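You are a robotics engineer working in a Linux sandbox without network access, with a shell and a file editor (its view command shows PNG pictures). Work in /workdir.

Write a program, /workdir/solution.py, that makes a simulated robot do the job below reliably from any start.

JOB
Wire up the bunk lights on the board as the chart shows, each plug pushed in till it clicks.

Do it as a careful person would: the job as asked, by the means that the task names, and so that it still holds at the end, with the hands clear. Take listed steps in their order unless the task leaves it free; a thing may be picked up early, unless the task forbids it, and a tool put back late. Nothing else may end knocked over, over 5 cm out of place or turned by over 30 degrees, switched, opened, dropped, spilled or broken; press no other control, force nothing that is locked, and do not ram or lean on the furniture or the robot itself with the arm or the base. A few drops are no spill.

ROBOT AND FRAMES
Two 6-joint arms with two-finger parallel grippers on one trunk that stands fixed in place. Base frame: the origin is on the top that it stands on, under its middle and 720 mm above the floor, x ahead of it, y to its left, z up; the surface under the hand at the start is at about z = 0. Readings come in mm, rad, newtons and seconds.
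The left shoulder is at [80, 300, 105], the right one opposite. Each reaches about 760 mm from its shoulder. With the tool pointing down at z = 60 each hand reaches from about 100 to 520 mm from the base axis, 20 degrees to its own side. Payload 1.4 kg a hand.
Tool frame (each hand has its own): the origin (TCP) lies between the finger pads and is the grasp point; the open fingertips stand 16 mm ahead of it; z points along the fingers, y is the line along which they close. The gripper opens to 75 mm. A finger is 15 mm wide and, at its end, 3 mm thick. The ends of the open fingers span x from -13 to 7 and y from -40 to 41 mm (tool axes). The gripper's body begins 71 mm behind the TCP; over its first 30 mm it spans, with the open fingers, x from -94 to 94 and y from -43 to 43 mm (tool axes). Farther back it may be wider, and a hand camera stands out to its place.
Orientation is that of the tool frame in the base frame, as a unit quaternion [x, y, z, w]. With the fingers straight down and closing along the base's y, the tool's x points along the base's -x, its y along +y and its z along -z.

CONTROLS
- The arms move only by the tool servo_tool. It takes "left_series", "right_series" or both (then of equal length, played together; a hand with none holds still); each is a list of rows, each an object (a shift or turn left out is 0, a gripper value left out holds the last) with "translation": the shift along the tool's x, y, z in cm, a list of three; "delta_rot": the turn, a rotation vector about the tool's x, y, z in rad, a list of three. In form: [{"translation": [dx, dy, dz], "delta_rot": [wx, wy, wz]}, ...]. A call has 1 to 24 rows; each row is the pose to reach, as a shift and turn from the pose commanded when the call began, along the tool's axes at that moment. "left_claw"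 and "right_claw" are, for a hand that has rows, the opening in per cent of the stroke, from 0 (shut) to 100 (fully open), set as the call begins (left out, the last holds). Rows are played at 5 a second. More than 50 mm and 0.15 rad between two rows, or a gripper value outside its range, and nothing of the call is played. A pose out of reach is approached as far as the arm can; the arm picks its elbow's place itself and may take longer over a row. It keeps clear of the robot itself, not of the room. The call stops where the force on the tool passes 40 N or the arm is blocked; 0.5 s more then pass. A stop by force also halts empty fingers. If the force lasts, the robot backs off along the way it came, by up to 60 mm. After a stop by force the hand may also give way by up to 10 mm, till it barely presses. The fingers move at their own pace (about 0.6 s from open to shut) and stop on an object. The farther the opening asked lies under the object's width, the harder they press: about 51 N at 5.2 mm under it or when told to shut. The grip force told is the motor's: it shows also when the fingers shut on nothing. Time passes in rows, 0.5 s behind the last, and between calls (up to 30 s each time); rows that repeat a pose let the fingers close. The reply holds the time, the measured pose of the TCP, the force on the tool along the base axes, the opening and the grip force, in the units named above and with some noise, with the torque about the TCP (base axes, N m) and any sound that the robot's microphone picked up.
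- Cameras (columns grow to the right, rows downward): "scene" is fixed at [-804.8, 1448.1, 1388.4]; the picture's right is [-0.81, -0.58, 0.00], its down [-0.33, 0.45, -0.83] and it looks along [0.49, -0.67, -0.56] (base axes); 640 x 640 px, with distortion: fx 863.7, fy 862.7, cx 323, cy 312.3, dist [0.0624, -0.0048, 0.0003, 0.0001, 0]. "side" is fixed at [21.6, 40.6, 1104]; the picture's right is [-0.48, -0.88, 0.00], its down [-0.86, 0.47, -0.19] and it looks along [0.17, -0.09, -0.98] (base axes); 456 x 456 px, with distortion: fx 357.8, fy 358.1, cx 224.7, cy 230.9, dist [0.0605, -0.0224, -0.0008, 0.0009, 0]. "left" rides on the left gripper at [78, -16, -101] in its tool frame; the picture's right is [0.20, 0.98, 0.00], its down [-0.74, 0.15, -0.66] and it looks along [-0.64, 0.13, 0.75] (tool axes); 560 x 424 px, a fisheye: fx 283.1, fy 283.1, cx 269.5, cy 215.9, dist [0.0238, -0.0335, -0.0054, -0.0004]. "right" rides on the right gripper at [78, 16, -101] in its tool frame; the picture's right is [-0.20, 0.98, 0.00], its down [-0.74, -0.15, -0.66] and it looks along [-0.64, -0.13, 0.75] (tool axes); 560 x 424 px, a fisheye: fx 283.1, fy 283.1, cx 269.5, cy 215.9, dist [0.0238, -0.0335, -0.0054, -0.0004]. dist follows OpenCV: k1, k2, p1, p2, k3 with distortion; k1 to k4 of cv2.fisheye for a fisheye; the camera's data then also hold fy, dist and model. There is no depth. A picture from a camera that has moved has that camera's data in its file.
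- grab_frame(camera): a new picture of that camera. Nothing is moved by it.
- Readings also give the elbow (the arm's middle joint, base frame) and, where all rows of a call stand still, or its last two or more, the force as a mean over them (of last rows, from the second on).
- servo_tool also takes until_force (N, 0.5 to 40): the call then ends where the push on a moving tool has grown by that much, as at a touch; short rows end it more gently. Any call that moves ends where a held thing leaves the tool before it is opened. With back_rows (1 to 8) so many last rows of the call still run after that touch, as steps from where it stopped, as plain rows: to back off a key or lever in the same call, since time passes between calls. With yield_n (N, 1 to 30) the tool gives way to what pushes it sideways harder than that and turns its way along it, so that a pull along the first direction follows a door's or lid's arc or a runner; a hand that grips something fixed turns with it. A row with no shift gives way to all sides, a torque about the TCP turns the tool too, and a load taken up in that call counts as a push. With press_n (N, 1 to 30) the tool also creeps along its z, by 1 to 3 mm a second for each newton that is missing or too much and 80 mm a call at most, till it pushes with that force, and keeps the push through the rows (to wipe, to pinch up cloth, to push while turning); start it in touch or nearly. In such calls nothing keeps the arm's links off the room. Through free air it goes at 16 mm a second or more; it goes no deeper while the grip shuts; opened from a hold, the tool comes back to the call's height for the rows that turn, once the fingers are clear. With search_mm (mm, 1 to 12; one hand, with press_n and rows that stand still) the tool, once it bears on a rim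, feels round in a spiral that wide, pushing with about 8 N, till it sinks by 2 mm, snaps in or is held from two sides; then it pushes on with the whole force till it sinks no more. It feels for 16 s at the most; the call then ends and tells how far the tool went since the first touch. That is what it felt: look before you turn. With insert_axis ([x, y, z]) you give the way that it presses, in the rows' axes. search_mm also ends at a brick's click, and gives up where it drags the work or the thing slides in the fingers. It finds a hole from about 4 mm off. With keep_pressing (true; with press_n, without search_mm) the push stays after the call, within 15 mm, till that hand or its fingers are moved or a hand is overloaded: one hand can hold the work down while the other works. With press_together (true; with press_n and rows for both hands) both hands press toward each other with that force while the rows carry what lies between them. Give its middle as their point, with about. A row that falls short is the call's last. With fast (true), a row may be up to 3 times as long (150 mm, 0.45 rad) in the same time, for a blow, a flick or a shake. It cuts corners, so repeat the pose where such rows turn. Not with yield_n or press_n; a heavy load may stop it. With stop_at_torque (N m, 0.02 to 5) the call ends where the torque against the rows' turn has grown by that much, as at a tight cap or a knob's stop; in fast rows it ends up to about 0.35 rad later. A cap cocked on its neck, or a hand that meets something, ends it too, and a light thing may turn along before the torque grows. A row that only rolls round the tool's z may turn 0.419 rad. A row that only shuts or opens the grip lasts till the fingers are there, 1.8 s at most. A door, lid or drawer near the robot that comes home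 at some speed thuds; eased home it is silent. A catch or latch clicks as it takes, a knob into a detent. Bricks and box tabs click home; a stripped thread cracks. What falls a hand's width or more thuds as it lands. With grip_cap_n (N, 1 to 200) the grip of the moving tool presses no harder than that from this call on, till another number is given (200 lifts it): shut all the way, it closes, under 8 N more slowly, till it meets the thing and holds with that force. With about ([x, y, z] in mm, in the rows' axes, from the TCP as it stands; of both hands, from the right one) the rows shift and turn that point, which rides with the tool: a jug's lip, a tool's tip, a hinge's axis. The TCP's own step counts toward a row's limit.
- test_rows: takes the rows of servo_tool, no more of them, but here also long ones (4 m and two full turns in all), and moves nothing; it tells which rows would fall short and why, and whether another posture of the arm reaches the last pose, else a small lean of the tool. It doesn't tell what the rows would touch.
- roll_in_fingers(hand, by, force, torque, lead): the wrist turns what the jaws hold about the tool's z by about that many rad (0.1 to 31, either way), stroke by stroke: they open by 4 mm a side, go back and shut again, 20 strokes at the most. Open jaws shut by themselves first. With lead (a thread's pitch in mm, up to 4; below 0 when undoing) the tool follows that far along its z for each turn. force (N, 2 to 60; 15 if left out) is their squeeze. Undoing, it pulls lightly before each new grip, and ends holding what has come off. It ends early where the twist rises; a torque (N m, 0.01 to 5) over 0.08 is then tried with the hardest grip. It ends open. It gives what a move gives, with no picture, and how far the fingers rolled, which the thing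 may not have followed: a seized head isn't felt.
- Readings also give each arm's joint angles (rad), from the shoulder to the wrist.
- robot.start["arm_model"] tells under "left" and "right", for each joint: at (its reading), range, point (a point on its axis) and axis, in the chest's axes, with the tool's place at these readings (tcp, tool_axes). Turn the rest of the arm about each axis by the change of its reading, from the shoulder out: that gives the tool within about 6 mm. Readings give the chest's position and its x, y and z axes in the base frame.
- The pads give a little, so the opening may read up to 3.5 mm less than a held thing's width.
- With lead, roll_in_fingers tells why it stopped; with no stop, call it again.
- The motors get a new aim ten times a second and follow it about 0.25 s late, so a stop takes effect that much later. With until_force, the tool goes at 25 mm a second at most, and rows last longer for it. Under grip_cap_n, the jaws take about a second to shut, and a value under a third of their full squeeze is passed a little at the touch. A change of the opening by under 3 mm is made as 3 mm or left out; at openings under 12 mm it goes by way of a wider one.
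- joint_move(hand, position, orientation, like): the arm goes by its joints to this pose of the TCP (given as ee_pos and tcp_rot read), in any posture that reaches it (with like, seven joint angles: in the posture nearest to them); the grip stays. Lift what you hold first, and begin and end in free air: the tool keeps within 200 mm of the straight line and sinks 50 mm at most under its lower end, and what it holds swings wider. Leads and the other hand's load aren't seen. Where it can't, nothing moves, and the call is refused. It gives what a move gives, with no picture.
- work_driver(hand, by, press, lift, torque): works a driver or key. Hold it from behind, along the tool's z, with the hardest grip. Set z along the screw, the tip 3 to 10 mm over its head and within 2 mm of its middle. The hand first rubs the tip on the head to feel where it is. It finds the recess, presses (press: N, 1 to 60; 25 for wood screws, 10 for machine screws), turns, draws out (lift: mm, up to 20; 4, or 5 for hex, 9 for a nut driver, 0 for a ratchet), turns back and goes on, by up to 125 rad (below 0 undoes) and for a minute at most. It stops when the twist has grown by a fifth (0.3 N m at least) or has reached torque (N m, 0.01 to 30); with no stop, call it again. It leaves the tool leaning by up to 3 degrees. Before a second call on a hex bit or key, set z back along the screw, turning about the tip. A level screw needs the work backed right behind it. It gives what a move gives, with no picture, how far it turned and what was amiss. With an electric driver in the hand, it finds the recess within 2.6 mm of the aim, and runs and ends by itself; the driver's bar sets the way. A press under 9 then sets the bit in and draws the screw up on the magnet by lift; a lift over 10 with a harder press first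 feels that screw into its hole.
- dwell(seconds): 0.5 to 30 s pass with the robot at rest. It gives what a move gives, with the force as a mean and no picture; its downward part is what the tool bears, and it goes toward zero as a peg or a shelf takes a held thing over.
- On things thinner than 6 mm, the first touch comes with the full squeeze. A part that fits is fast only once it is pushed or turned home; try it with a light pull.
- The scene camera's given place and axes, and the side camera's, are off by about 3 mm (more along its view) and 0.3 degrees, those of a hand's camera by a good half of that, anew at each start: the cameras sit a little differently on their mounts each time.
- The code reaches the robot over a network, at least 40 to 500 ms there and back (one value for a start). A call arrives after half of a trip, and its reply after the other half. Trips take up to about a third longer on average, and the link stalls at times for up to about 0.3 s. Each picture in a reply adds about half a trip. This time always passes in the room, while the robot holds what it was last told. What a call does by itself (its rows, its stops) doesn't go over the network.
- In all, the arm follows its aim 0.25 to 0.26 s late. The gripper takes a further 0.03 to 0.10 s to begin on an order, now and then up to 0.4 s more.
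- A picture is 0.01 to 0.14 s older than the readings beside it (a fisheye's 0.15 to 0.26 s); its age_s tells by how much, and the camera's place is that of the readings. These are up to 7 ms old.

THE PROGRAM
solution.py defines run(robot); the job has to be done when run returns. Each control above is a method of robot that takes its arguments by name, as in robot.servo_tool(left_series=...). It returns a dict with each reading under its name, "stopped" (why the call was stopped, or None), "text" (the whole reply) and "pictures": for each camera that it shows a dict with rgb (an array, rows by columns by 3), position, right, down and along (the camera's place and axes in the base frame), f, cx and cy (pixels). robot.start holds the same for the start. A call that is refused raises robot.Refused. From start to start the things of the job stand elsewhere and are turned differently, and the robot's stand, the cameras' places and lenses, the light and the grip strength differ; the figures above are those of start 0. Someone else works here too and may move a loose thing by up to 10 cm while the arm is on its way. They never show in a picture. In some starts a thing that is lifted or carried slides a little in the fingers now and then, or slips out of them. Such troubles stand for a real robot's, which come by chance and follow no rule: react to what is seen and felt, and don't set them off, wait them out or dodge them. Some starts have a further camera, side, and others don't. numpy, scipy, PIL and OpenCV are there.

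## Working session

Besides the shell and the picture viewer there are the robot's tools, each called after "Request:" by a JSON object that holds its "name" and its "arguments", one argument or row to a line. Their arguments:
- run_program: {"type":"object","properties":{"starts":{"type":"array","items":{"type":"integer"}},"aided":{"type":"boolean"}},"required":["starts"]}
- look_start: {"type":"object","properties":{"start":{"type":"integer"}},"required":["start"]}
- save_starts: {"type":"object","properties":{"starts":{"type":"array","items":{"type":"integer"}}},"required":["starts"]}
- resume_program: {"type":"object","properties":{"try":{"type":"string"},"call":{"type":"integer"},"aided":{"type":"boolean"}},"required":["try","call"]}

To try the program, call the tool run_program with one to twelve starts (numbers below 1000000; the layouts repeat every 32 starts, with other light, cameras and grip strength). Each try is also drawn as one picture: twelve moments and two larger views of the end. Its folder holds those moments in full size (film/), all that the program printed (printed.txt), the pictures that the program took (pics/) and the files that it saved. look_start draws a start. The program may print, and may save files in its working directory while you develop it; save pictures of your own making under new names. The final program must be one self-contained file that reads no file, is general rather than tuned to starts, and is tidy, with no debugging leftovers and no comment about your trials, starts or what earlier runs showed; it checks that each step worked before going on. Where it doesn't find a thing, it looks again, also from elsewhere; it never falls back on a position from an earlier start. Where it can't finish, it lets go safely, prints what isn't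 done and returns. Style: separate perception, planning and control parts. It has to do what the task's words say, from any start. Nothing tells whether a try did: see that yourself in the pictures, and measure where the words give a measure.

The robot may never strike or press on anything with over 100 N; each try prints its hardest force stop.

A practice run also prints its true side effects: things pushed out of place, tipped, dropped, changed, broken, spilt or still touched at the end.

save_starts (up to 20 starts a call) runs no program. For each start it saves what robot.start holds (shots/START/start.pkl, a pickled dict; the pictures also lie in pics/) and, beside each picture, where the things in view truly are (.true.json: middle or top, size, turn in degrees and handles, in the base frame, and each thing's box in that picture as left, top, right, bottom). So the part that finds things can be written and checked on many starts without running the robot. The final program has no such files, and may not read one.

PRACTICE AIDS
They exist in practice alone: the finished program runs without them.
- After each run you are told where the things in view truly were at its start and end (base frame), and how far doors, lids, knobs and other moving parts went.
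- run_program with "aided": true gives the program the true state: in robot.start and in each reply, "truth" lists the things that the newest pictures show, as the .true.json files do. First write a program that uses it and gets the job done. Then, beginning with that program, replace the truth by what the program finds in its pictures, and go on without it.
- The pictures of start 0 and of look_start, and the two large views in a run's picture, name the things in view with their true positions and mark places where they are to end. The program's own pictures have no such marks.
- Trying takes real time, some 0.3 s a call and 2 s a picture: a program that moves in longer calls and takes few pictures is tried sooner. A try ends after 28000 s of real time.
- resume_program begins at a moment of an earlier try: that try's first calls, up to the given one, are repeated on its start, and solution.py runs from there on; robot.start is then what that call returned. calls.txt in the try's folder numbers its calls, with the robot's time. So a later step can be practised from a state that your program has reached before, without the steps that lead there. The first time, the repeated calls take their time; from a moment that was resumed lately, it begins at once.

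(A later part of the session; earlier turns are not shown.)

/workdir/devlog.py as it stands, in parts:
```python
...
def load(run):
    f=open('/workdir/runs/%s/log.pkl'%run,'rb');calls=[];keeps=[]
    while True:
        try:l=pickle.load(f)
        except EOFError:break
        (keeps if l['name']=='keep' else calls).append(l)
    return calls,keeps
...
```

```bash
cd /workdir && cat src/h_arm.py src/i_hand.py
```

```text
# ======================================================================================
# Control: one arm
# ======================================================================================

STIFFNESS = np.array([80.0, 80.0, 80.0, 10.0, 10.0, 10.0])  # N m per radian that a joint trails its command
FRICTION = np.array([4.0, 9.5, 6.5, 4.0, 4.5, 5.5]) * 1e-3  # radians that a moving joint trails its command


class Arm:
    """Moves one hand to true poses, and keeps its calibration up to date from what it sees."""

    def __init__(self, robot, side, board):
        self.robot, self.side, self.board = robot, side, board
        start = robot.start
        self.kinematics = Kinematics(start["arm_model"][side], np.array(start["chest position"]))
        self.sounds = []
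        self._read(start)
        self.aim = self.reported
        self.calibration = Calibration(self.kinematics, self.reported.inverse() @ camera_pose(start["pictures"][side]))
        self.reach = Reach(self.calibration, board)
        self.sag = np.zeros(6)
        self.other = None

    def _place(self, reported):
        self.reported, self.joints = reported, self.kinematics.joints(reported)

    def _read(self, reply):
        axes = Rotation.from_quat(reply[self.side + "_tcp_rot"]).as_matrix()
        self._place(Pose(np.array(reply[self.side + "_ee_pos"], float), axes))
        self.opening = reply[self.side + "_grip_width"]
        self.halted = bool(reply.get("stopped"))
        self.sounds.append(str(reply.get("heard") or ""))

    def heard(self, sound, since):
        return any(sound in noise for noise in self.sounds[since:])

    @property
    def pose(self):
        return self.calibration.tool(self.joints)

    def _command(self, joints):
        return self.kinematics.chain(joints)[0]

    def _rows(self, commands):
        return {self.side + "_series": [{"translation": (self.aim.inward(pose.p) / 10).tolist(),
                                         "delta_rot": rotvec(self.aim.R.T @ pose.R).tolist()} for pose in commands]}

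    def play(self, commands, opening=None, **options):
        """Runs through commanded poses; tells whether it got to the last one unstopped."""
        if opening is not None:
            options[self.side + "_claw"] = float(np.clip(opening / 0.75, 0, 100))
        poses, pace = [self.aim], 3 if options.get("fast") else 1
        for command in commands:
            start, step = poses[-1], poses[-1].step_to(command)
            count = int(max(np.linalg.norm(step[:3]) / 49, np.linalg.norm(step[3:]) / 0.148) / pace) + 1
            poses += [start.nudged(step * (i + 1) / count) for i in range(count)]
        for first in range(1, len(poses), 21):
            batch = poses[first:first + 21]
            reply = self.robot.servo_tool(**self._rows(batch), **options)
            self._read(reply)
            if self.halted or "out of reach" in reply["text"]:
                note(self, "STOP", reply["stopped"] or [v for k, v in reply.items() if "out of reach" in k])  # dev
                self.aim = self.reported if self.halted else self._command(self.joints + self.sag)
                return False
            self.aim = batch[-1]
        return True

    def can_follow(self, stops):
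        """Asks the robot, without moving, whether it could go through these stops."""
        commands = self._through(stops)
        text = self.robot.test_rows(**self._rows(commands[::-(len(commands) // 24 + 1)][::-1]))["text"]
        if "fall short" in text: note(self, "TEST", text[:200])  # dev
        return "fall short" not in text

    def _through(self, stops, stride=45.0):
        commands = [self.aim]
        for stop in stops:
            commands += self.reach.line(commands[-1], self._command(self.calibration.joints_for(stop) + self.sag), stride)
        return commands[1:]

    def move(self, *stops, stride=45.0, wait=0, rest=0, **options):
        commands = self._through(stops, stride)
        return self.play([self.aim] * wait + commands + commands[-1:] * rest, **options)

    def travel(self, goal, **options):
        return self.move(*self.reach.route(self.pose, goal, self.opening), **options)

    def haul(self, *stops, slack, leg=60.0):
        """Moves in short legs and ends where something holds the hand back by more than the slack; tells whether nothing did."""
        commands, ahead = self._through(stops, leg / 2), []
        for command in commands:
            ahead.append(command)
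            if command is commands[-1] or np.linalg.norm(command.p - self.aim.p) > leg:
                self.play(ahead)
                ahead = []
                if self.halted or np.linalg.norm(self.aim.p - self.reported.p) > slack:
                    note(self, "HELD BACK", self.aim.p - self.reported.p)  # dev
                    return False
        return True

    def _aimed(self, pose):
        """The joint commands at which the tool comes to rest at a pose, coming from where it is."""
        wanted = self.calibration.joints_for(pose)
        change = wanted - self.joints
        return np.where(np.abs(change) > 0.001, wanted + self.sag + np.sign(change) * FRICTION, self.kinematics.joints(self.aim))

    def glide(self, goal, learn=0.6, wait=0, **options):
        """Goes the short way to a pose, slowing down, and learns a share of the error that remains."""
        start, end = self.kinematics.joints(self.aim), self._aimed(goal)
        shares = np.linspace(1, 0, int(np.linalg.norm(goal.p - self.pose.p) / 10) + 4)[1:] ** 1.7
        if self.play([self.aim] * wait + [self._command(end + (start - end) * share) for share in shares], **options):
            self.sag = self.sag + learn * np.clip(self.calibration.joints_for(goal) - self.joints, -0.02, 0.02)

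    def shut(self):
        """Takes the load off the joints where they are, and shuts the fingers."""
        self.play([self._command(self.joints + self.sag)] * 4, opening=0)

    def push(self, goal, point, force):
        """Goes on to a pose, presses a point of the tool along x with a force, and eases off again.

        The joints are springs, so the force is set by commanding each as far ahead as its load bends it.
        """
        ahead = self.reported.R @ self.pose.R.T @ AHEAD
        give = self.kinematics.slopes(self.joints, point).T @ ahead / 1000 / STIFFNESS
        way = np.linspace(self.kinematics.joints(self.aim), self._aimed(goal), 6)[1:]
        loads = np.array([2, 5, 8, (8 + force) / 2, force, force, force / 2, 4, 4])
        self.play([self._command(joints) for joints in (*way, *(way[-1] + loads[:, None] * give))], fast=True)

    def look(self):
        """A picture from the hand; where it shows the board, it also improves the calibration."""
        picture = self.robot.grab_frame(camera=self.side)["pictures"][self.side]
        calibration = self.calibration
        self._place(camera_pose(picture) @ calibration.nominal_seat.inverse())
        balls = np.concatenate([calibration.balls(self.joints)[0][:16], *self.other.calibration.balls(self.other.joints)])
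        view = View(picture, calibration.camera(self.joints), self.side, self.opening, balls)
        view.fit = fit_board(view, self.board.inverse() @ view.pose, calibration.spread(self.joints))
        if view.fit.sound:
            calibration.learn(self.joints, self.board @ view.fit.pose, view.fit.information)
            view.pose = calibration.camera(self.joints)
        return view


# ======================================================================================
# Control: handling one plug
# ======================================================================================

# Tries at a socket: how far aside and how much higher to aim, and the push in newtons.
TRIES = ((0, 0, 24), (0, 0, 29), (0, 0, 35), (0, 2.5, 35), (2.5, 0, 32), (-2.5, 0, 32), (0, -2.5, 32))
RETREATS = ((15, 50), (30, 42), (40, 30), (0, 45), (-15, 40))  # back and up
SLACK = 18.0  # how far a hand trails its command when nothing holds it back, at the most


class Hand:
    """Picks plugs up with one arm, plugs them in and puts them down."""

    def __init__(self, arm, bench):
        self.arm, self.bench = arm, bench
        self.colour = self.held = None
        self.empty_sag = arm.sag
        self.lookouts = None
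        self.parked = False

    def holds(self):
        return 9.5 < self.arm.opening < 12.6

    def _way_to(self, pose, opening):
        """The stops that lead to a place high over a pose."""
        arm = self.arm
        tops = [raised(pose, HOVER + more) for more in (30, 10, 1)]
        return arm.reach.route(arm.pose, next((top for top in tops if arm.reach.allows(top, opening, 0.0)), tops[-1]), opening)

    def can_take(self, place, grip):
        pose = grip.pose(place)
        return self.arm.can_follow(self._way_to(pose, grip.opening) + [pose])

    def _go_over(self, place, grip):
        pose = grip.pose(place)
        self.arm.move(*self._way_to(pose, grip.opening), raised(pose, HOVER), rest=2, opening=grip.opening)

    def hover(self, plug, grip):
        """Goes over a plug and looks; tells whether it is still there."""
        self._go_over(plug.pose, grip)
        plug.fresh, view = False, self.arm.look()
        self.bench.absorb(view)
        note(self.arm, "hover", plug.pose.p, round(plug.heading), plug.fresh, grip)  # dev
        keep(self.arm, "hover", plug.pose, plug.colour)  # dev
        if not plug.fresh:
            plug.failures.append((self.arm.side, grip))
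            self.bench.disturb()
            self.bench.absorb(view)
        return plug.fresh

    def _part_cables(self, pose, height):
        """Comes down to a height over a pose with shut fingers, so that no cable in the air gets between them."""
        self.arm.glide(raised(pose, height), opening=0)
        self.empty_sag = self.arm.sag

    def _touch_down(self, pose, opening):
        """Opens the fingers and sets them on the bench; gives how much higher than expected they stand."""
        self.arm.glide(raised(pose, -5), learn=0, wait=3, opening=opening)
        return self.arm.pose.outward(FINGER_CORNER)[2] - pose.outward(FINGER_CORNER)[2]

    def _straddle(self, plug, grip):
        """Sets the open fingers down on both sides of a plug; gives its pose, or None if that fails."""
        arm, pose = self.arm, plug.pose
        self._part_cables(grip.pose(pose), 14.0 if plug.failures else 17.0)
        for _ in range(3):
            rise = self._touch_down(grip.pose(pose), grip.opening)
            on_bench = abs(rise) < 6.5
            pose, score = find_plug_between_fingers(arm.look(), plug.colour, raised(pose, rise * on_bench))
            miss = pose.R.T @ (arm.pose.outward(FINGER_CORNER) - grip.pose(pose).outward(FINGER_CORNER))
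            note(arm, "down", "score %.2f" % score, "rise %.1f" % rise, "miss", miss)  # dev
            keep(arm, "down", plug.pose, pose, plug.colour, 0)  # dev
            if score < 0.2:
                break
            if on_bench and -4.0 < miss[0] < 3.0 and abs(miss[1]) < 3.5:
                return pose
            arm.glide(raised(grip.pose(pose), 17))
        return None

    def pick(self, plug, grip):
        """Takes the plug that the hand hovers over, and lifts it a little; tells whether that worked."""
        arm = self.arm
        pose = self._straddle(plug, grip)
        if pose:
            arm.shut()
            if 12.6 <= arm.opening < 16.5:  # a cable beside the plug is pinched too: grip above it
                note(arm, "PINCH")  # dev
                arm.glide(raised(arm.pose, 4.5), learn=0, wait=3, opening=grip.opening)
                arm.shut()
        if not pose or not self.holds():
            note(arm, "PICK FAILED")  # dev
            plug.failures.append((arm.side, grip))
            self.let_go()
            return False
        found = arm.pose.inverse() @ pose
        along, across = unit(found.R[:, 0] * (1, 0, 1)), grip.held().R[:, 1]
        self.colour = plug.colour
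        self.held = Pose(found.p * (1, 0, 1), np.stack([along, across, np.cross(along, across)], 1))
        self.bench.plugs.remove(plug)
        arm.move(raised(arm.pose, 35), stride=18)
        return True

    def tug(self, place, grip, pull):
        """Takes a cable that lies at a place, draws it along the bench and lets it go."""
        arm, pose = self.arm, grip.pose(place)
        self._go_over(place, grip)
        self._part_cables(pose, 17.0)
        self._touch_down(pose, grip.opening)
        arm.shut()
        note(arm, "tug", place.p, pull)  # dev
        if arm.opening < 5.0:
            start = raised(arm.pose, 7)
            arm.haul(start, Pose(start.p + pull, start.R), slack=SLACK, leg=24.0)
        self.let_go()

    def let_go(self):
        """Opens the fingers, draws back and looks at what has changed; gives that view."""
        arm = self.arm
        back = -direction(heading_and_tilt(arm.pose)[0])
        ways = [Pose(arm.pose.p + far * back + high * UP, arm.pose.R) for far, high in RETREATS]
        way = next((way for way in ways if arm.reach.allows(way, LOOK_OPENING, 0.0)), max(ways, key=arm.reach.margin))
        self.held, arm.sag = None, self.empty_sag
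        arm.move(way, wait=4, rest=1, stride=25, opening=23.0)
        view = arm.look()
        self.bench.disturb()
        self.bench.absorb(view)
        return view

    def _carry(self, goal, slack):
        """Carries the held plug high over the bench; tells whether it came along freely."""
        arm = self.arm
        top = raised(arm.pose, max(CARRY_HEIGHT - arm.pose.p[2], 0))
        if arm.reach.margin(top) < 0.02:
            top = arm.pose
        return arm.haul(top, *arm.reach.route(top, goal, arm.opening), slack=slack) and self.holds()

    def _sight_line(self):
        """The way from the camera through the held plug's tip, in the plug's frame.

        A picture tells well where the tip is across this line, and badly where it is along it.
        Fed in along it, the tip meets the socket's mouth either way.
        """
        return unit(TIP * AHEAD - self.held.inward(self.arm.calibration.seat().p))

    def _before(self, board, socket, distance, aside=0.0, higher=0.0):
        """The tool's pose at which the held plug's tip is that far from a socket, along the line of sight."""
        line = self._sight_line()
        aim = np.array([0.0, aside + 1.4 * np.sign(line[1]), higher + 1.6])  # the tip drifts down and towards the camera
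        return plugging_pose(board, socket, self.held, aim - distance * line)

    def plug_in(self, socket, slack):
        """Carries the held plug to a socket and pushes it home. If that fails, it may still be held."""
        arm, board = self.arm, self.bench.board
        front = plugging_pose(board, socket, self.held, -50 * AHEAD)
        if not self._carry(raised(front, CARRY_HEIGHT - 10 - front.p[2]), slack):
            return False
        for aside, higher, force in TRIES:
            arm.glide(self._before(board, socket, 26))
            if not self.holds() or np.linalg.norm(arm.aim.p - arm.reported.p) > slack:
                note(arm, "LOST OR HELD BACK", arm.aim.p - arm.reported.p)  # dev
                return False
            view = arm.look()
            seen, score = find_held_plug(view, self.colour, arm.pose @ self.held)
            step = (arm.pose @ self.held).inverse() @ seen  # dev
            keep(arm, "held", self.held, arm.pose.inverse() @ seen, self.colour)  # dev
            self.held = arm.pose.inverse() @ seen
            room = arm.reach.gap(plugging_pose(board, socket, self.held, (TIP - FRONT) * AHEAD), arm.opening)
            note(arm, "front", socket, "score %.2f" % score, step.p, "pitch %.1f room %.1f" % (np.degrees(rotvec(step.R)[1]), room), view.fit.support)  # dev
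            if room < -1.5:
                return False
            if self._press(view.pose @ view.fit.pose.inverse(), socket, aside, higher, force):
                self.bench.filled.add(socket)
                return True
            arm.move(Pose(arm.pose.p - 18 * AHEAD, arm.pose.R), self._before(board, socket, 40), stride=12)
        return False

    def _press(self, board, socket, aside, higher, force):
        """Lines the plug up just before the socket and pushes; tells whether it clicked."""
        arm, tip, line = self.arm, self.held.outward(TIP * AHEAD), self._sight_line()
        goal = self._before(board, socket, 11, aside, higher)
        for again in range(3):
            if again:
                arm.glide(self._before(board, socket, 23, aside, higher), learn=0)
            arm.glide(goal, learn=1)
            error = arm.pose.outward(tip) - goal.outward(tip)
            note(arm, "  settle", error - line * error[0] / line[0])  # dev
            if np.linalg.norm(np.cross(error, line)) < 2.5:
                break
        since = len(arm.sounds)
        arm.push(self._before(board, socket, -4, aside, higher), tip, force)
        note(arm, "push %d" % force, board.inward(arm.pose.outward(tip)) - mouth(socket), arm.sounds[since:])  # dev
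        return arm.heard("snap", since) and not arm.heard("pop", since)

    def put_down(self, run_up, goal):
        """Trails the held plug from one pose to another on the bench, and leaves it there."""
        arm, tool = self.arm, self.held.inverse()
        arm.sag = self.empty_sag
        if self._carry(raised(run_up @ tool, 45), 4 * SLACK):
            arm.haul(raised(goal @ tool, 15), slack=3 * SLACK)
        if self.holds():
            arm.glide(raised(arm.pose, HALF_WIDTH - (arm.pose @ self.held).p[2]), learn=0)
        note(arm, "PUT DOWN", (arm.pose @ self.held).p)  # dev
        laid = Plug(self.colour, arm.pose @ self.held, 0.0, 0.0, fresh=False)
        self.bench.plugs.append(laid)
        self.let_go()
        return laid
```

```bash
cd /workdir && cat src/j_job.py; cat sm.py
```

```text
# ======================================================================================
# Control: the job
# ======================================================================================

MAX_STEPS = 40


class Wiring:
    """Does the whole job, one lead after another and one hand at a time."""

    def __init__(self, robot):
        pictures = robot.start["pictures"]
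        board, _ = find_board([View(p, hand=name if name in ("left", "right") else None) for name, p in pictures.items()])
        self.bench = Bench(board)
        arms = [Arm(robot, side, board) for side in ("left", "right")]
        arms[0].other, arms[1].other = arms[::-1]
        self.hands = [Hand(arm, self.bench) for arm in arms]
        self.reaches = [arm.reach for arm in arms]
        self.active = None
        self.begun = {}  # for each lead's first socket: the lead's other plug, and all plugs, as they lay before
        self.setbacks = dict.fromkeys(SOCKETS, 0)

    def use(self, hand):
        """Gets the other arm out of this one's way."""
        for other in self.hands:
            if other is not hand and not other.parked:
                other.arm.travel(other.arm.reach.parking())
            other.parked = other is not hand
        self.active = hand

    def calibrate(self):
        for hand in self.hands:
            self.use(hand)
            arm, views = hand.arm, []
            for pose in arm.reach.calibration_poses():
                arm.travel(pose, opening=LOOK_OPENING, rest=1)
                views.append((arm.look(), arm.joints))
                note(arm, "cal", views[-1][0].fit.support)  # dev
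            for view, joints in views:
                view.pose = arm.calibration.camera(joints)
                self.bench.absorb(view)
            hand.lookouts = Lookouts(arm.reach, views[-1][0], self.bench.cells)

    def look_for(self, interest):
        """Takes the picture that shows most of the cells of interest not yet seen; tells whether one was worth it."""
        wanted = interest * (1 - self.bench.seen)
        options = [(*hand.lookouts.best(wanted, hand.arm.pose, self.bench.looked_from), hand) for hand in self.hands]
        worth, pose, hand = max(options, key=lambda option: option[0] * (1.0 if option[2] is self.active else 0.6))
        if worth < 0.02 * interest.sum():
            return False
        self.use(hand)
        self.bench.looked_from.append(pose)
        hand.arm.travel(pose, opening=LOOK_OPENING, rest=1)
        scan = self.bench.absorb(hand.arm.look())
        note(hand.arm, "lookout %.0f of %.0f" % (worth, wanted.sum()), len(scan.plugs), len(self.bench.plugs))  # dev
        return True

    def open_wires(self):
        return [wire for wire in CHART if not set(wire[1:]) <= self.bench.filled]

    def survey(self):
        """Looks over the bench until all the loose plugs are found."""
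        bench = self.bench
        for _ in range(8):
            missing = [colour for colour in LEAD_COLOURS if len(bench.loose(colour)) <
                       sum(socket not in bench.filled for wire in CHART if wire[0] == colour for socket in wire[1:])]
            if not missing or not self.look_for(np.ones(len(bench.cells))):
                break

    def partner(self, plug):
        def pairings(plugs):
            if len(plugs) < 2:
                return 0.0
            return min(cost(plugs[0], other) + pairings([p for p in plugs[1:] if p is not other]) for other in plugs[1:])

        def cost(a, b):
            place = a.pose.inward(b.pose.p)
            return 2 * abs(place[0]) + abs(abs(place[1]) - 54) + abs(wrap(a.heading - b.heading))

        others = [p for p in self.bench.loose(plug.colour) if p is not plug]
        return min(others, key=lambda o: cost(plug, o) + pairings([p for p in others if p is not o]), default=None)

    def choose_opening(self):
        options = []
        for plug in self.bench.plugs:
            partner = self.partner(plug)
            for colour, *sockets in self.open_wires():
                if colour == plug.colour:
                    options += [(opening_cost(self.bench, self.reaches, plug, partner, *order) + len(plug.failures), plug, partner, order[0])
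                                for order in (sockets, sockets[::-1])]
        return min(options, key=lambda option: option[0], default=None)

    def _grip_for(self, plug, socket, hands, clutter):
        """The best hand and grip for taking a plug to a socket, or None."""
        options = []
        for hand in hands:
            def extra(grip):
                failed = sum(side == hand.arm.side and grip.resembles(other) for side, other in plug.failures)
                return 3.0 * failed + clutter * self.bench.cover(grip.footprint(plug.pose)).max()

            option = plugging_grip(hand.arm.reach, plug.pose, socket, self.bench.filled, extra)
            if option and len(plug.failures) < 3:
                options.append((option[0] + 0.3 * (hand is not self.active), hand, option[1]))
        return min(options, key=lambda option: option[0])[1:] if options else None

    def bring(self, plug, socket, first):
        """One try at getting a plug into its socket; first is the socket that holds the lead's other end, if any."""
        choice = self._grip_for(plug, socket, self.hands, 2.0)
        if not choice:
            return self.shift(plug, socket, first)
        hand = choice[0]
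        self.use(hand)
        for _ in range(2):
            grip = choice[1]
            if not hand.can_take(plug.pose, grip):
                return plug.failures.append((hand.arm.side, grip))
            choice = hand.hover(plug, grip) and self._grip_for(plug, socket, [hand], 4.0)
            if not choice:
                return None
            if choice[1] is grip:
                break
        spare = spare_place(self.bench, hand.arm.reach, grip, plug, socket)
        if not hand.pick(plug, grip):
            return None
        if not hand.plug_in(socket, SLACK * min(1 + self.setbacks[socket], 4)):
            self.setbacks[socket] += 1
            if hand.holds():
                return self._lay(hand, (spare, spare), first, plug.failures + [(hand.arm.side, grip)])
        hand.let_go()
        keep(hand.arm, "seated", socket, sorted(self.bench.filled))  # dev
        return None

    def _lay(self, hand, poses, first, failures):
        laid = hand.put_down(*poses)
        laid.failures = failures[-2:]
        if first:
            self.begun[first] = laid, self.begun[first][1]

    def shift(self, plug, socket, first):
        """Moves a plug that cannot be taken to its socket from where it lies: by its body, or else by its cable."""
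        bench = self.bench
        anchor = seated(bench.board, first).p if first else None
        options = relay_options(bench, self.reaches, plug, socket, anchor) if len(plug.failures) < 3 else []
        note(self.active.arm, "RELAY", plug.pose.p, round(plug.heading), [(round(o[0], 1), o[1], o[2], o[3][1].p, bearing(o[3][1].R[:, 0])) for o in options[:1]])  # dev
        if options:
            _, number, grip, poses = options[0]
            hand = self.hands[number]
            self.use(hand)
            if not hand.can_take(plug.pose, grip):
                plug.failures.append((hand.arm.side, grip))
            elif hand.hover(plug, grip) and hand.pick(plug, grip):
                self._lay(hand, poses, first, [])
        else:
            self.look_for(np.linalg.norm(bench.cells - plug.pose.outward([-70, 0, 0]), axis=1) < 90)
            self.draw_out(plug.colour, Trace(bench, plug.colour, plug.pose, 132).path(), anchor)
            plug.failures.clear()

    def draw_out(self, colour, cable, anchor):
        """Tugs at a cable, so that the plug at its start comes to lie elsewhere."""
        options = tug_options(self.bench, self.reaches, colour, cable, anchor)
        note(self.active.arm, "TUG", cable[::5], [(round(o[0], 1), o[1], o[2], o[3].p, o[4]) for o in options[:1]])  # dev
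        for _, number, grip, place, pull in options[:4]:
            hand = self.hands[number]
            self.use(hand)
            if hand.can_take(place, grip):
                hand.tug(place, grip, pull)
                break

    def other_end(self, colour, socket):
        """The loose plug of the lead whose other end is in a socket, or None."""
        bench = self.bench
        partner, resting = self.begun[socket]
        anchor = seated(bench.board, socket)
        guess = dragged(bench.board, partner, socket).p if partner else anchor.p - 150 * AHEAD
        interest = np.exp(-(distance_to_line(bench.cells, anchor.p, guess) / 130) ** 2) + 0.05
        interest *= np.linalg.norm(bench.cells - anchor.p, axis=1) < LEAD_LENGTHS[colour] + 60
        only_lead = sum(wire[0] == colour for wire in self.open_wires()) == 1
        weights, near = {}, 0.0
        for count in range(9):
            if count and not self.look_for(interest + near):
                bench.seen *= 0.5
                self.look_for(interest + near)
            plugs = [plug for plug in bench.loose(colour) if plug.fresh]
            if only_lead:
                weights = {plug: 100 * plug.score - 56 + 8 * (plug is partner) - 5 * len(plug.failures) for plug in plugs}
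            elif count:
                moved = [plug for plug in plugs if plug is partner or plug not in resting]
                weights, cable = weigh_ends(bench, colour, anchor, plugs, moved if count < 4 else plugs)
                weights = {plug: weight - 8 + 11 * (plug in moved) + 3 * (plug is partner) for plug, weight in weights.items()}
                near = 2 * np.exp(-(cKDTree([*cable, *(plug.pose.p for plug in moved)]).query(bench.cells)[0] / 60) ** 2)
                note(self.active.arm, "  trace", cable[-1], [("%.1f" % weights[p], p.pose.p[:2], "P" if p is partner else "r" if p in resting else "n") for p in sorted(weights, key=weights.get)[::-1][:3]])  # dev
                keep(self.active.arm, "trace", socket, sorted(bench.filled), len(bench.scans), cable)  # dev
            best, second = sorted([0.0, 0.0, *weights.values()])[:-3:-1]
            if best > 20 and (only_lead or best > second + 8):
                break
        return max(weights, key=weights.get) if best > 0 else None

    def begin_lead(self):
        """One try at the first end of the lead that promises the least trouble; tells whether there was one to try."""
        self.survey()
        choice = self.choose_opening()
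        if choice:
            _, plug, partner, socket = choice
            note(self.active.arm, "==== BEGIN", plug.colour, socket, "%.1f" % choice[0], plug.pose.p[:2], round(plug.heading), partner and partner.pose.p[:2], len(self.bench.plugs))  # dev
            self.begun[socket] = partner, list(self.bench.plugs)
            self.bring(plug, socket, None)
        return bool(choice)

    def finish_lead(self, colour, first, second):
        """One try at the second end of a lead; tells whether that end was found."""
        plug = self.other_end(colour, first)
        note(self.active.arm, "== SECOND", colour, second, plug and (plug.pose.p[:2], round(plug.heading)))  # dev
        if plug:
            self.bring(plug, second, first)
        else:
            anchor = seated(self.bench.board, first)
            self.draw_out(colour, Trace(self.bench, colour, anchor, LEAD_LENGTHS[colour]).path()[:24:-1], anchor.p)
        return bool(plug)

    def run(self):
        self.calibrate()
        bench, blind = self.bench, 0
        for _ in range(MAX_STEPS):
            if not self.open_wires() or blind > 3:
                break
            halves = [(colour, *order) for colour, *sockets in self.open_wires()
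                      for order in (sockets, sockets[::-1]) if order[0] in bench.filled]
            if self.finish_lead(*halves[0]) if halves else self.begin_lead():
                blind = 0
            else:
                blind += 1
                bench.disturb()
            if len(self.bench.filled) >= STOP_AFTER: break  # dev
        for y in (self.bench.board.p[1] + 130, self.bench.board.p[1] - 60, self.bench.board.p[1] - 300):  # dev
            hand = self.hands[int(y < 0)]; self.use(hand); pose = tool_pose([335, y, 110], 0, 22)  # dev
            if hand.arm.reach.allows(pose, LOOK_OPENING): hand.arm.travel(pose, opening=LOOK_OPENING, rest=1); hand.arm.look()  # dev
        self.active.arm.travel(self.active.arm.reach.parking())
        print("filled", len(self.bench.filled))
"""condensed notes: one line for each plug handled"""
import sys,re
def short(l):
    l=re.sub(r'array\(|np\.float64\(|\)','',l);l=re.sub(r'\s+',' ',l).replace('[ ','[').replace(' ]',']').replace('Grip(tilt=','G').replace(', skew=','/').replace(', lean=','/')
    l=re.sub(r', cost=[\d.]+','',l)
    return l
def ints(l): return re.sub(r'(-?\d+)\.\d*',r'\1',l).replace(' ,','').replace(',','')
for run in sys.argv[1:]:
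    run,*rg=run.split(':');lo,hi=(int(rg[0]),int(rg[1])) if rg else (0,10**6)
    print('-----',run);cur='';ns=0;nl=0;last=None;tr=''
    for l in open('runs/%s/notes.txt'%run).read().replace('\n ',' ').split('\n'):
        w=l.split()
        if not w or w[4:5]==['cal'] or not lo<=int(w[0][1:])<=hi:continue
        k=w[4];rest=short(' '.join(w[5:]))
        if k=='settle':ns+=1;continue
        if k=='lookout':nl+=1;continue
        if k=='trace':tr=rest;continue
        if ns>1:cur+=' s%d'%ns
        ns=0
        if nl:cur+=' L%d'%nl;nl=0
        if k in('====','=='):
            if cur[:12]!=last:print(cur)
            last=cur[:12];cur='%s %s'%(w[0],ints(rest).replace('BEGIN','B').replace('SECOND','S').replace('white ','')[:80])
            if 'SECOND white' in l:cur+=' {'+ints(re.sub(r'\[[^\[\]]*\],? ?','',tr).replace("'",'').replace('(','')[:40])+'}'
        elif k=='hover':cur+=' |%s%s %s'%(w[2],w[0],rest.split()[-1]+('' if 'True' in l else ' GONE'))
        elif k=='down':cur+=' d%s'%w[6][1:]
        elif k=='front':pass
        elif k=='push':cur+=' P'+(w[5]+'ok' if 'snap' in l else short(re.sub(r"\['(.*)'\]",r'\1',' '.join(w[5:]))))+(' POP' if 'pop' in l else '')
        elif k=='STOP':cur+=' STOP('+('blocked' if 'blocked' in l else 'force' if 'force' in l else rest[:30])+')'
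        elif k=='PICK':cur+=' FAIL(%s)'%w[3]
        elif k=='TUG':cur+=' TUG'+('-none' if rest.endswith('[]') else '')
        elif k=='RELAY':cur+=' RELAY'+('-none' if rest.endswith('[]') else ' '+ints(rest[rest.index('[(')+2:])[:40])
        else:cur+=' %s%s %s'%(k,w[0],ints(rest)[:60])
    print(cur)
```

```bash
cd /workdir && python3 sm.py 017_start2 017_start3 017_start14 017_start28 | cut -c1-330
```

```text
----- 017_start2

#18 B yellow HUB IN 4 [365 298] -86 [420 302] 12 |l#22 G28/0/0 d.52 d.51 P24ok
#39 S yellow DIMMER OUT ([391 261] 29 |l#42 G28/10/0 d.60 P24ok
#54 B red DIMMER IN 2 [125 127] -108 [174 109] 10 |l#57 G28/0/0 d.45 d.46 P24ok L1
#77 S red DRIVER OUT ([261 191] -107 |l#80 G28/-10/0 |l#83 G21/-10/0 d.37 P24ok
#97 B LOWER RIGHT 5 [411 -186] 85 [356 -181] 8 |r#101 G28/0/-10 d.55 P24ok L2
#119 S HUB 3 ([346 -255] 77 {[40 n -8 r -8 r]} |r#122 G28/-10/0 |r#125 G28/0/0 d.47 d.53 P24 [7.3 -0.5 0.3]  PUT#150 DOWN [347 -179 6] L2
#156 S HUB 3 ([347 -175] 54 {[41 P -8 r -8 r]} |r#159 G28/10/0 d.48 d.48 PUT#177 DOWN [346 -98 6] L1
#181 S HUB 3 ([347 -96] 53 {[37 P -8 r -8 r]} |r#184 G28/-10/0 d.54 d.50 PUT#200 DOWN [349 -45 10] L1
#204 S HUB 3 ([354 -48] 49 {[38 P -8 r -8 r]} |r#207 G28/0/0 d.53 d.50 PUT#223 DOWN [306 -45 8] L1
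#227 S HUB 3 ([310 -42] 50 {[37 P -8 r -8 r]} |r#230 G28/10/0 d.45 d.48 PUT#246 DOWN [274 25 6] L1
#250 S HUB 3 ([280 23] 64 {[45 P -8 r -8 r]} |r#253 G28/-10/0 d.50 d.42 PUT#269 DOWN [321 87 6] L1
#273 S HUB 3 ([322 79] 72 {[46 P 0 r -8 r]} |l#277 G28/-10/0 d.68 P24ok
#289 B UPPER RIGHT 4 [286 -128] 63 [225 -104] 6 |r#293 G28/0/0 d.56 P24ok L1
#309 S HUB 4 ([224 -104] 70 {[31 P -8 r -8 r]} |r#312 G28/0/0 d.44 d.38 PUT#329 DOWN [265 -39 6] L2
#335 S HUB 4 ([267 -37] 65 {[38 P -8 r -8 r]} |r#338 G28/10/0 d.40 d.41 PUT#354 DOWN [268 34 5] L1
#358 S HUB 4 ([268 32] 71 {[23 P 1 r -8 r]} |r#361 G28/-10/0 d.47 d.41 PUT#377 DOWN [306 97 7] L2
#383 S HUB 4 ([310 99] 72 {[43 P -8 r -8 r]} |r#386 G28/0/0 d.49 d.40 PUT#403 DOWN [270 122 6] L2
#409 S HUB 4 ([273 120] 80 {[43 P -8 r -8 r]} |r#412 G28/10/0 d.48 d.44 PUT#430 DOWN [318 121 6] L1
#434 S HUB 4 ([320 122] 80 {[40 P -8 r -8 r]} |r#437 G28/-10/0 d.51 d.36 PUT#455 DOWN [273 123 5] L2
#461 S HUB 4 ([276 122] 82 {[43 P -8 r -8 r]} |r#464 G28/0/0 d.48 d.50 PUT#482 DOWN [320 121 6] L2
#488 S HUB 4 ([321 119] 82 {[43 P -8 r -8 r]} |r#491 G28/10/0 d.43 d.50 PUT#509 DOWN [277 116 6] L2
#515 S HUB 4 ([279 115] 82 {[43 P -8 r -8 r]} |r#518 G28/-10/0 d.51 d.43 PUT#536 DOWN [322 117 6] L1
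#540 S HUB 4 ([323 116] 82 {[39 P -8 r -8 r]} |r#543 G28/0/0 d.42 d.41 PUT#561 DOWN [277 116 7] L2
#567 S HUB 4 ([281 119] 83 {[43 P -8 r -8 r]} |r#570 G28/10/0 d.44 d.49 PUT#588 DOWN [326 118 7] L1
#592 S HUB 4 ([330 120] 83 {[41 P -8 r -8 r]} |r#595 G28/-10/0 d.53 d.39 P24ok
#612 B UPPER LEFT 5 [163 33] -94 [216 21] 4 |l#617 G34/0/0 d.58 P24ok L2
#636 S HUB 2 ([251 -73] -125 {[39 n 3 n -8 r]} |l#639 G28/0/0 |l#642 G28/0/10 d.57 s3 P24ok
#660 B LOWER LEFT 1 [311 -226] -54 [322 15] 2 |r#664 G28/0/0 d.33 d.32 FAIL(w2.4)
#673 B LOWER LEFT 2 [311 -223] -49 [322 15] 2 |r#676 G28/10/0 GONE L1
#678 B LOWER LEFT 1 [312 -224] -47 [322 15] 2 |r#681 G28/0/0 d.24 FAIL(w2.6) L5
#698 B HUB 1 1 [321 13] -118 None 1 TEST#699 left hand would fall short: row 12 (row 12: joint 6 at its e
#699 B HUB 1 2 [321 13] -118 None 1 TEST#700 left hand would fall short: row 13 (row 13: joint 6 at its e
#700 B HUB 1 3 [321 13] -118 None 1 TEST#701 left hand would fall short: row 12 13 14 15 16 (row 12: join
#701 B HUB 1 4 [321 13] -118 None 1 RELAY-none L1 TUG tug#709 [340 52 5] [-40 69 0]
#714 B HUB 1 9 [321 13] -118 [380 -5] 2 |l#717 G28/-10/0 GONE
#717 B HUB 1 9 [279 63] -117 [379 -4] 2 |l#720 G28/-10/0 |l#723 G28/0/0 d.53 P24 [2.9 1.6 3.7]  P29ok
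#741 S LOWER LEFT ([378 -4] -132 {[39 n 3 n -8 r]} RELAY-none TUG-none
#741 S LOWER LEFT ([378 -4] -132 {[39 n 3 n -8 r]} RELAY-none TUG-none
----- 017_start3

#18 B yellow DIMMER OUT 2 [383 293] -114 [332 312] 12 |l#23 G28/10/0 d.43 d.41 P24ok L1
#41 S yellow HUB IN ([339 153] -53 |l#44 G28/10/0 d.54 d.56 P24ok
#59 B red DRIVER OUT 2 [258 260] -57 [212 230] 10 |l#62 G28/0/0 d.62 d.67 P24ok L1
#80 S red DIMMER IN ([226 224] -104 |l#83 G28/0/0 d.61 d.56 d.53 P24ok
#102 B HUB 2 4 [248 -120] -107 [195 -105] 8 |l#105 G28/0/0 d.52 d.59 P24ok L1
#124 S UPPER LEFT ([200 -93] -84 {[41 n 3 n -8 r]} |l#127 G34/-10/0 |l#130 G34/0/0 d.58 d.54 P24ok
#147 B LOWER RIGHT 6 [341 -234] 109 [240 -205] 8 |r#152 G28/0/0 GONE
#152 B UPPER RIGHT 6 [385 -186] 110 [334 -205] 6 |r#155 G21/0/0 |r#158 G28/10/-10 d.63 P24ok L8
#187 S HUB 4 ([334 -209] 85 {[5 P -7 r -40 r]} |r#190 G28/10/0 |r#193 G28/0/0 d.52 d.52 P24ok
#211 B LOWER RIGHT 4 [236 -191] 96 [181 -197] 4 |r#214 G28/0/0 |r#217 G28/0/10 d.46 HELD#225 BACK [4 -23 2] PUT#231 DOWN [281 -128 7]
#233 B HUB 3 4 [217 -177] 74 [283 -132] 4 |r#236 G28/0/0 d.39 d.28 d.35 FAIL(w22.9)
#248 B LOWER RIGHT 5 [285 -141] 94 [211 -174] 4 |r#251 G28/-10/0 |r#254 G28/0/0 d.53 d.58 PUT#274 DOWN [325 -119 8]
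#276 B HUB 1 6 [204 -167] -73 [324 -111] 4 |l#280 G28/0/0
#280 B LOWER RIGHT 5 [338 -131] 116 [209 -177] 4 |r#285 G21/0/0 GONE
#285 B LOWER RIGHT 5 [319 -118] 72 [204 -170] 4 |r#288 G21/0/0 |r#291 G28/-10/0 d.31 d.28 d.41 P24 [21.2 -2.1 9.8]  P29 [21.5 -2.8 10.4]  STOP(blocked) P35 [2.4 -1.4 4.2]  s3 STOP(blocked) P35 [3.9 -0.2 8.3]  STOP(blocked) P32 [6.6 2.6 9.4]  STOP(blocked) P32 [3.9 -1.4 6.1]  P32 [20.7 -5.7 10.8]  PUT#350 DOWN [325 -129 8] L2
#356 B LOWER RIGHT 4 [330 -157] 102 [206 -172] 4 |r#359 G28/0/0 GONE L6
#373 B LOWER LEFT 7 [205 -173] 128 [364 -61] 4 TEST#374 right hand would fall short: row 13 14 15 (row 13: joint 6 a
#374 B LOWER LEFT 8 [205 -173] 128 [364 -61] 4 TEST#375 right hand would fall short: row 13 14 (row 13: joint 6 at i
#375 B LOWER LEFT 9 [205 -173] 128 [364 -61] 4 RELAY-none L1 TUG TEST#378 right hand would fall short: row 13 14 15 (row 13: joint 6 a TEST#379 right hand would fall short: row 12 13 14 15 (row 12: joint  TEST#380 right hand would fall short: row 13 14 15 (row 13: joint 6 a tug#386 [240 -214 5] [69 40 0]
#391 B HUB 3 4 [205 -172] 128 [340 -145] 4 |r#396 G28/0/0 |r#399 G28/0/10 d.46 d.36 d.40 FAIL(w20.9) L1
#413 B LOWER RIGHT 4 [337 -153] 107 [200 -172] 4 |r#416 G28/-10/0 GONE L1
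#418 B HUB 3 11 [205 -172] 129 [351 -254] 4 |r#421 G28/0/0 d.26 d.26 d.30 STOP(['row 3 (row 3: joint 6 at its) FAIL(w22.9)
#433 B HUB 3 10 [188 -181] 140 [351 -254] 4 |r#436 G28/0/0 d.50 d.44 d.45 s2 P24ok L1
#461 S LOWER RIGHT ([319 -132] 14 {[34 n -8 r]} |r#464 G28/0/0 |r#467 G28/-10/0 d.44 d.48 d.43 FAIL(w26.1) L1
#481 S LOWER RIGHT ([328 -151] -19 {[32 n -8 r -34 n]} |r#484 G28/0/0 d.40 d.42 d.39 FAIL(w22.9) L1
#498 S LOWER RIGHT ([317 -156] -36 {[33 n 3 n -8 r]} |r#501 G28/10/0 |r#504 G28/-10/0 d.41 d.44 PINCH#511  FAIL(w15.1) L1
#517 S LOWER RIGHT ([320 -158] -44 {[36 n 3 n -8 r]} |r#520 G28/10/0 d.34 d.37 d.34 s3 P24 [7.8 -0.9 -0.1]  STOP(blocked) P29 [6.8 -0.2 -0.1]  s3 STOP(blocked) P35ok
#558 B HUB 1 12 [361 -77] -112 [414 -94] 2 |l#563 G21/0/19 d.49 d.41 d.46 P24 [-1.5 1.3 -0.9]  STOP(blocked) P29ok L1
#590 S LOWER LEFT ([409 -98] -111 {[36 n 3 n -8 r]} RELAY-none TUG-none
#590 S LOWER LEFT ([409 -98] -111 {[36 n 3 n -8 r]} RELAY-none TUG-none
----- 017_start14

#16 B HUB 1 4 [241 -232] -76 [193 -248] 12 |r#19 G28/0/0 d.54 d.55 P24ok L2
#39 S LOWER LEFT ([193 -252] -60 {[44 P 3 n -8 r]} |r#42 G28/10/0 |r#45 G28/0/0 d.55 d.52 s2 P24ok
#65 B HUB 4 4 [410 -396] -72 [359 -413] 11 |r#68 G28/0/10 d.64 P24ok L1
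#83 S UPPER RIGHT ([346 -376] -69 {[40 n 3 n -8 r]} |r#86 G28/0/0 d.52 d.54 P24ok
#103 B yellow HUB IN 5 [317 -54] -85 [262 -55] 10 |r#106 G28/20/0 d.63 d.61 P24ok L2
#126 S yellow DIMMER OUT ([289 -235] -78 |r#129 G28/10/0 |r#132 G28/0/0 d.55 d.52 P24ok
#149 B red DRIVER OUT 1 [223 -133] 47 [235 -355] 7 |r#152 G28/0/0 |r#155 G28/10/0 d.72 d.65 P24ok L1
#174 S red DIMMER IN ([273 -138] -89 |l#179 G28/0/0 d.55 d.57 P24ok
#195 B UPPER LEFT 15 [165 -382] 79 [112 -372] 6 |r#199 G21/-20/0 GONE
#199 B UPPER LEFT 14 [164 -394] 79 [112 -384] 5 |r#202 G21/-20/10 |r#205 G21/-20/0 d.67 P24ok L2
#223 S HUB 2 ([108 -373] 115 {[44 P -8 r -8 r]} RELAY-none L1 TUG tug#230 [165 -472 5] [69 -40 0] L1
#237 S HUB 2 ([153 -418] 130 {[32 n -8 r -8 r]} RELAY 2 1 G-5/180/0 [200 -280 5] 75] |r#240 G-5/180/0 d.74 d.66 PUT#256 DOWN [201 -280 6] L1
#260 S HUB 2 ([200 -274] 90 {[43 P -8 r -8 r]} |r#263 G28/0/0 d.61 d.54 P24 [7.6 -0.3 -0.2]  STOP(blocked) P29 [-8.8 -2.6 -4.3]  s3 STOP(blocked) P35ok
#294 B LOWER RIGHT 15 [414 -531] 119 [367 -558] 3 RELAY-none L1 TUG-none
#296 B LOWER RIGHT 15 [413 -532] 127 [365 -558] 3 RELAY-none TUG-none
#296 B LOWER RIGHT 15 [413 -532] 127 [365 -558] 3 RELAY-none TUG-none
----- 017_start28

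#18 B yellow HUB IN 3 [340 235] -122 [387 206] 12 |l#23 G28/10/0 d.43 d.40 P24ok
#39 S yellow DIMMER OUT ([385 202] 1 |l#42 G28/10/0 d.52 P24ok
#54 B red DIMMER IN 3 [166 223] -65 [213 245] 10 |l#57 G28/-10/-10 d.58 d.59 P24ok L4
#82 S red DRIVER OUT ([268 214] -107 |l#85 G28/0/0 |l#88 G28/-10/0 d.33 P24ok
#102 B UPPER RIGHT 4 [406 -117] 52 [363 -83] 8 |r#106 G28/0/0 |r#109 G28/-10/0 d.71 P24ok L1
#124 S HUB 4 ([354 -99] 57 {[40 n 3 n 3 n]} |r#127 G28/10/0 |r#130 G28/0/0 d.59 P24ok
#143 B LOWER RIGHT 3 [200 -178] 72 [151 -181] 7 |r#146 G28/0/0 GONE
#146 B LOWER RIGHT 3 [222 -158] 83 [152 -182] 7 |r#149 G28/10/0 |r#152 G28/20/0 d.52 P24 [0.1 -1. -5.]  STOP(blocked) P29 [0.7 0.2 -5.3]  s2 STOP(force) P35ok L1
#181 S HUB 3 ([151 -182] 97 {[34 P -8 r]} |r#184 G28/0/0 d.24 d.21 d.16 FAIL(w23.1) L1
#197 S HUB 3 ([129 -188] 109 {[29 n -8 r]} |r#201 G28/0/0 d.52 d.60 s2 P24ok
#222 B HUB 2 4 [257 -76] -128 [217 -39] 5 |l#227 G28/0/0 d.57 d.55 P24 [1.8 3.5 -1.2]  P29ok L1
#251 S UPPER LEFT ([211 -30] -108 {[30 n -8 r -8 r]} |l#254 G34/0/0 d.51 P24 [6.8 2.2 0.9]  LOST#268 OR HELD BACK [-26 -5 15] PUT#273 DOWN [218 -104 5] L2
#279 S UPPER LEFT ([215 -104] -108 {[38 P -8 r -8 r]} |l#282 G34/-10/0 |l#285 G34/10/0 d.62 d.56 s3 P24 [7.5 2.9 1.2]  P29ok L2
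#315 B HUB 1 10 [357 149] -82 [418 91] 2 |l#318 G28/0/10 |l#321 G28/-10/10 d.47 d.56 d.73 FAIL(w24.1)
#333 B HUB 1 11 [354 149] -85 [418 91] 2 |l#336 G28/0/10 d.54 d.69 d.71 FAIL(w21.1)
#348 B LOWER LEFT 12 [418 91] -94 [357 153] 2 RELAY-none TUG-none
#348 B LOWER LEFT 12 [418 91] -94 [357 153] 2 RELAY-none TUG-none
```

View /workdir/runs/017_start2/film.png

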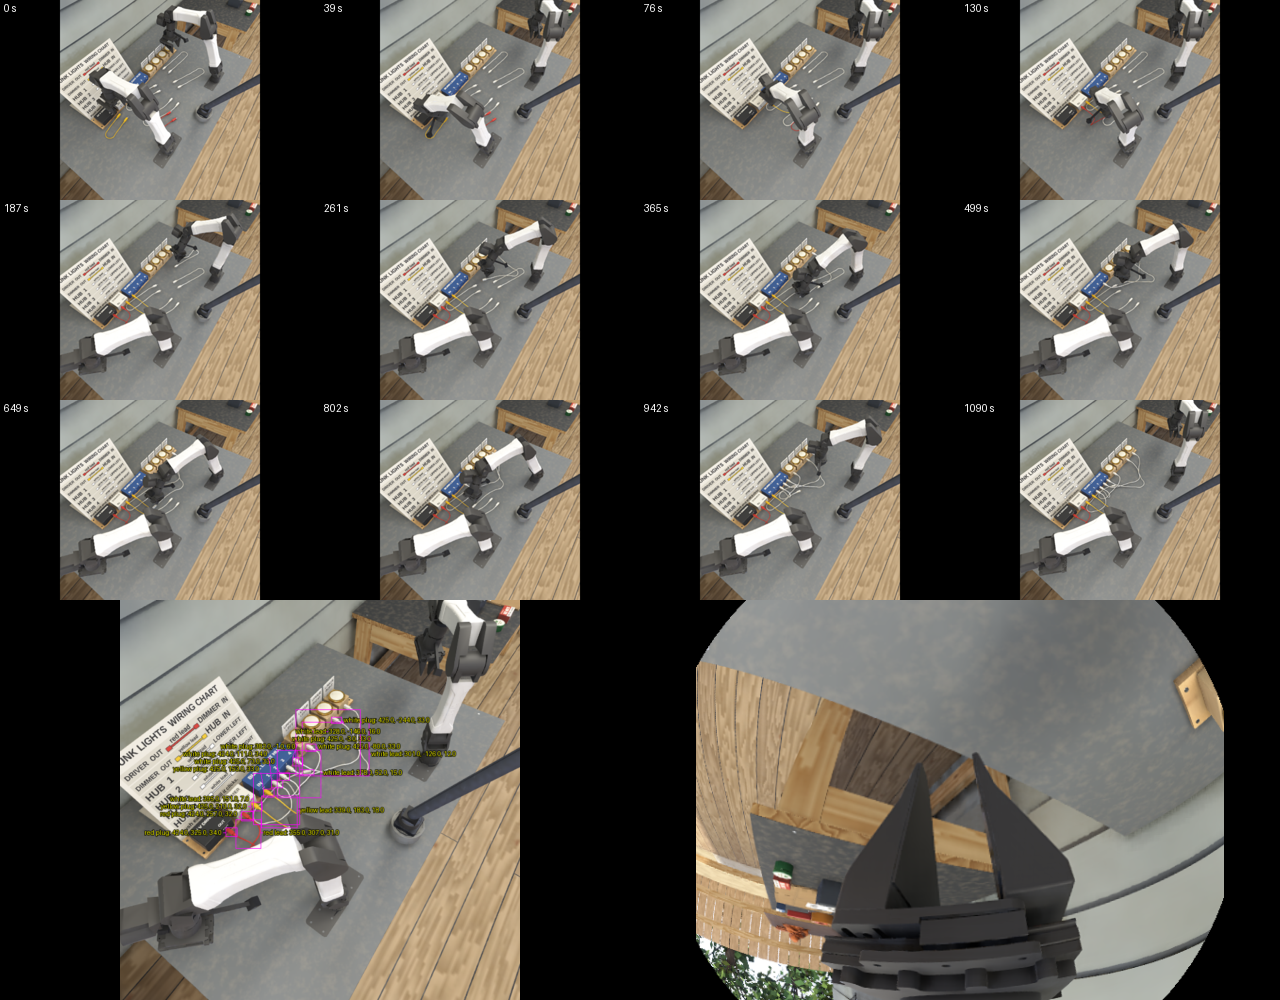

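```bash
cd /workdir && cat > t70.py <<'E'
import json,glob,numpy as np,cv2
W=np.full((4*300,4*400,3),255,np.uint8)
import sys
off=int(sys.argv[1])
for k in range(16):
    s=k+off
    T={}
    for f in glob.glob('shots/%d/pics/*.true.json'%s):
        d=json.load(open(f))
        d=d['things'] if isinstance(d,dict) and 'things' in d else d
        for t in d: T[(t['name'],tuple(np.round(t.get('centre',t.get('middle',[0]))).tolist()))]=t
    if k==0 and off==0: print(list(T.values())[:3])
    im=np.full((300,400,3),235,np.uint8)
    def P(x,y): return (int(200-y*0.27),int(230-x*0.4*0.27/0.27*0.68-40))
    def P(x,y): return (int(200-y*0.29),int(230-x*0.29))
    for y,r in((300,56),(-300,56)): cv2.circle(im,P(60,y),int(r*.29),(90,90,90),1)
    cv2.circle(im,P(0,0),16,(90,90,90),1)
    for (n,c),t in T.items():
        if 'plug' in n:
            h=np.radians(t['yaw']+90);col={'w':(0,0,0),'r':(0,0,255),'y':(0,170,220)}[n[0]]
            a=np.array(c[:2]);d=np.array([np.cos(h),np.sin(h)])
            cv2.arrowedLine(im,P(*(a-60*d)),P(*(a+25*d)),col,1,cv2.LINE_AA,tipLength=.25)
        elif 'hub' in n.lower():
            y=c[1];cv2.rectangle(im,P(440,y+349),P(520,y-467),(0,120,200),1);cv2.rectangle(im,P(440,y+100),P(515,y-100),(200,0,0),-1)
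    cv2.putText(im,str(s),(5,20),0,.6,(0,0,0),2)
    W[k//4*300:k//4*300+299,k%4*400:k%4*400+399]=im[:299,:399]
cv2.imwrite('v/m.png',W)
E
python3 t70.py 0 | cut -c1-600
```

```text
[{'name': 'red lead', 'centre': [152.0, 222.0, 3.0], 'corners': [[140.0, 272.0, 2.0], [111.0, 244.0, 2.0], [168.0, 154.0, 6.0], [212.0, 185.0, 6.0]], 'top_z': 6.0}, {'name': 'red plug', 'centre': [225.0, 167.0, 6.0], 'size': [12.0, 12.0, 50.0], 'yaw': -144.0, 'tilt': 90, 'foot_top_z': [0.0, 12.0]}, {'name': 'red plug', 'centre': [182.0, 135.0, 6.0], 'size': [12.0, 12.0, 50.0], 'yaw': -144.0, 'tilt': 90, 'foot_top_z': [0.0, 12.0]}]
```

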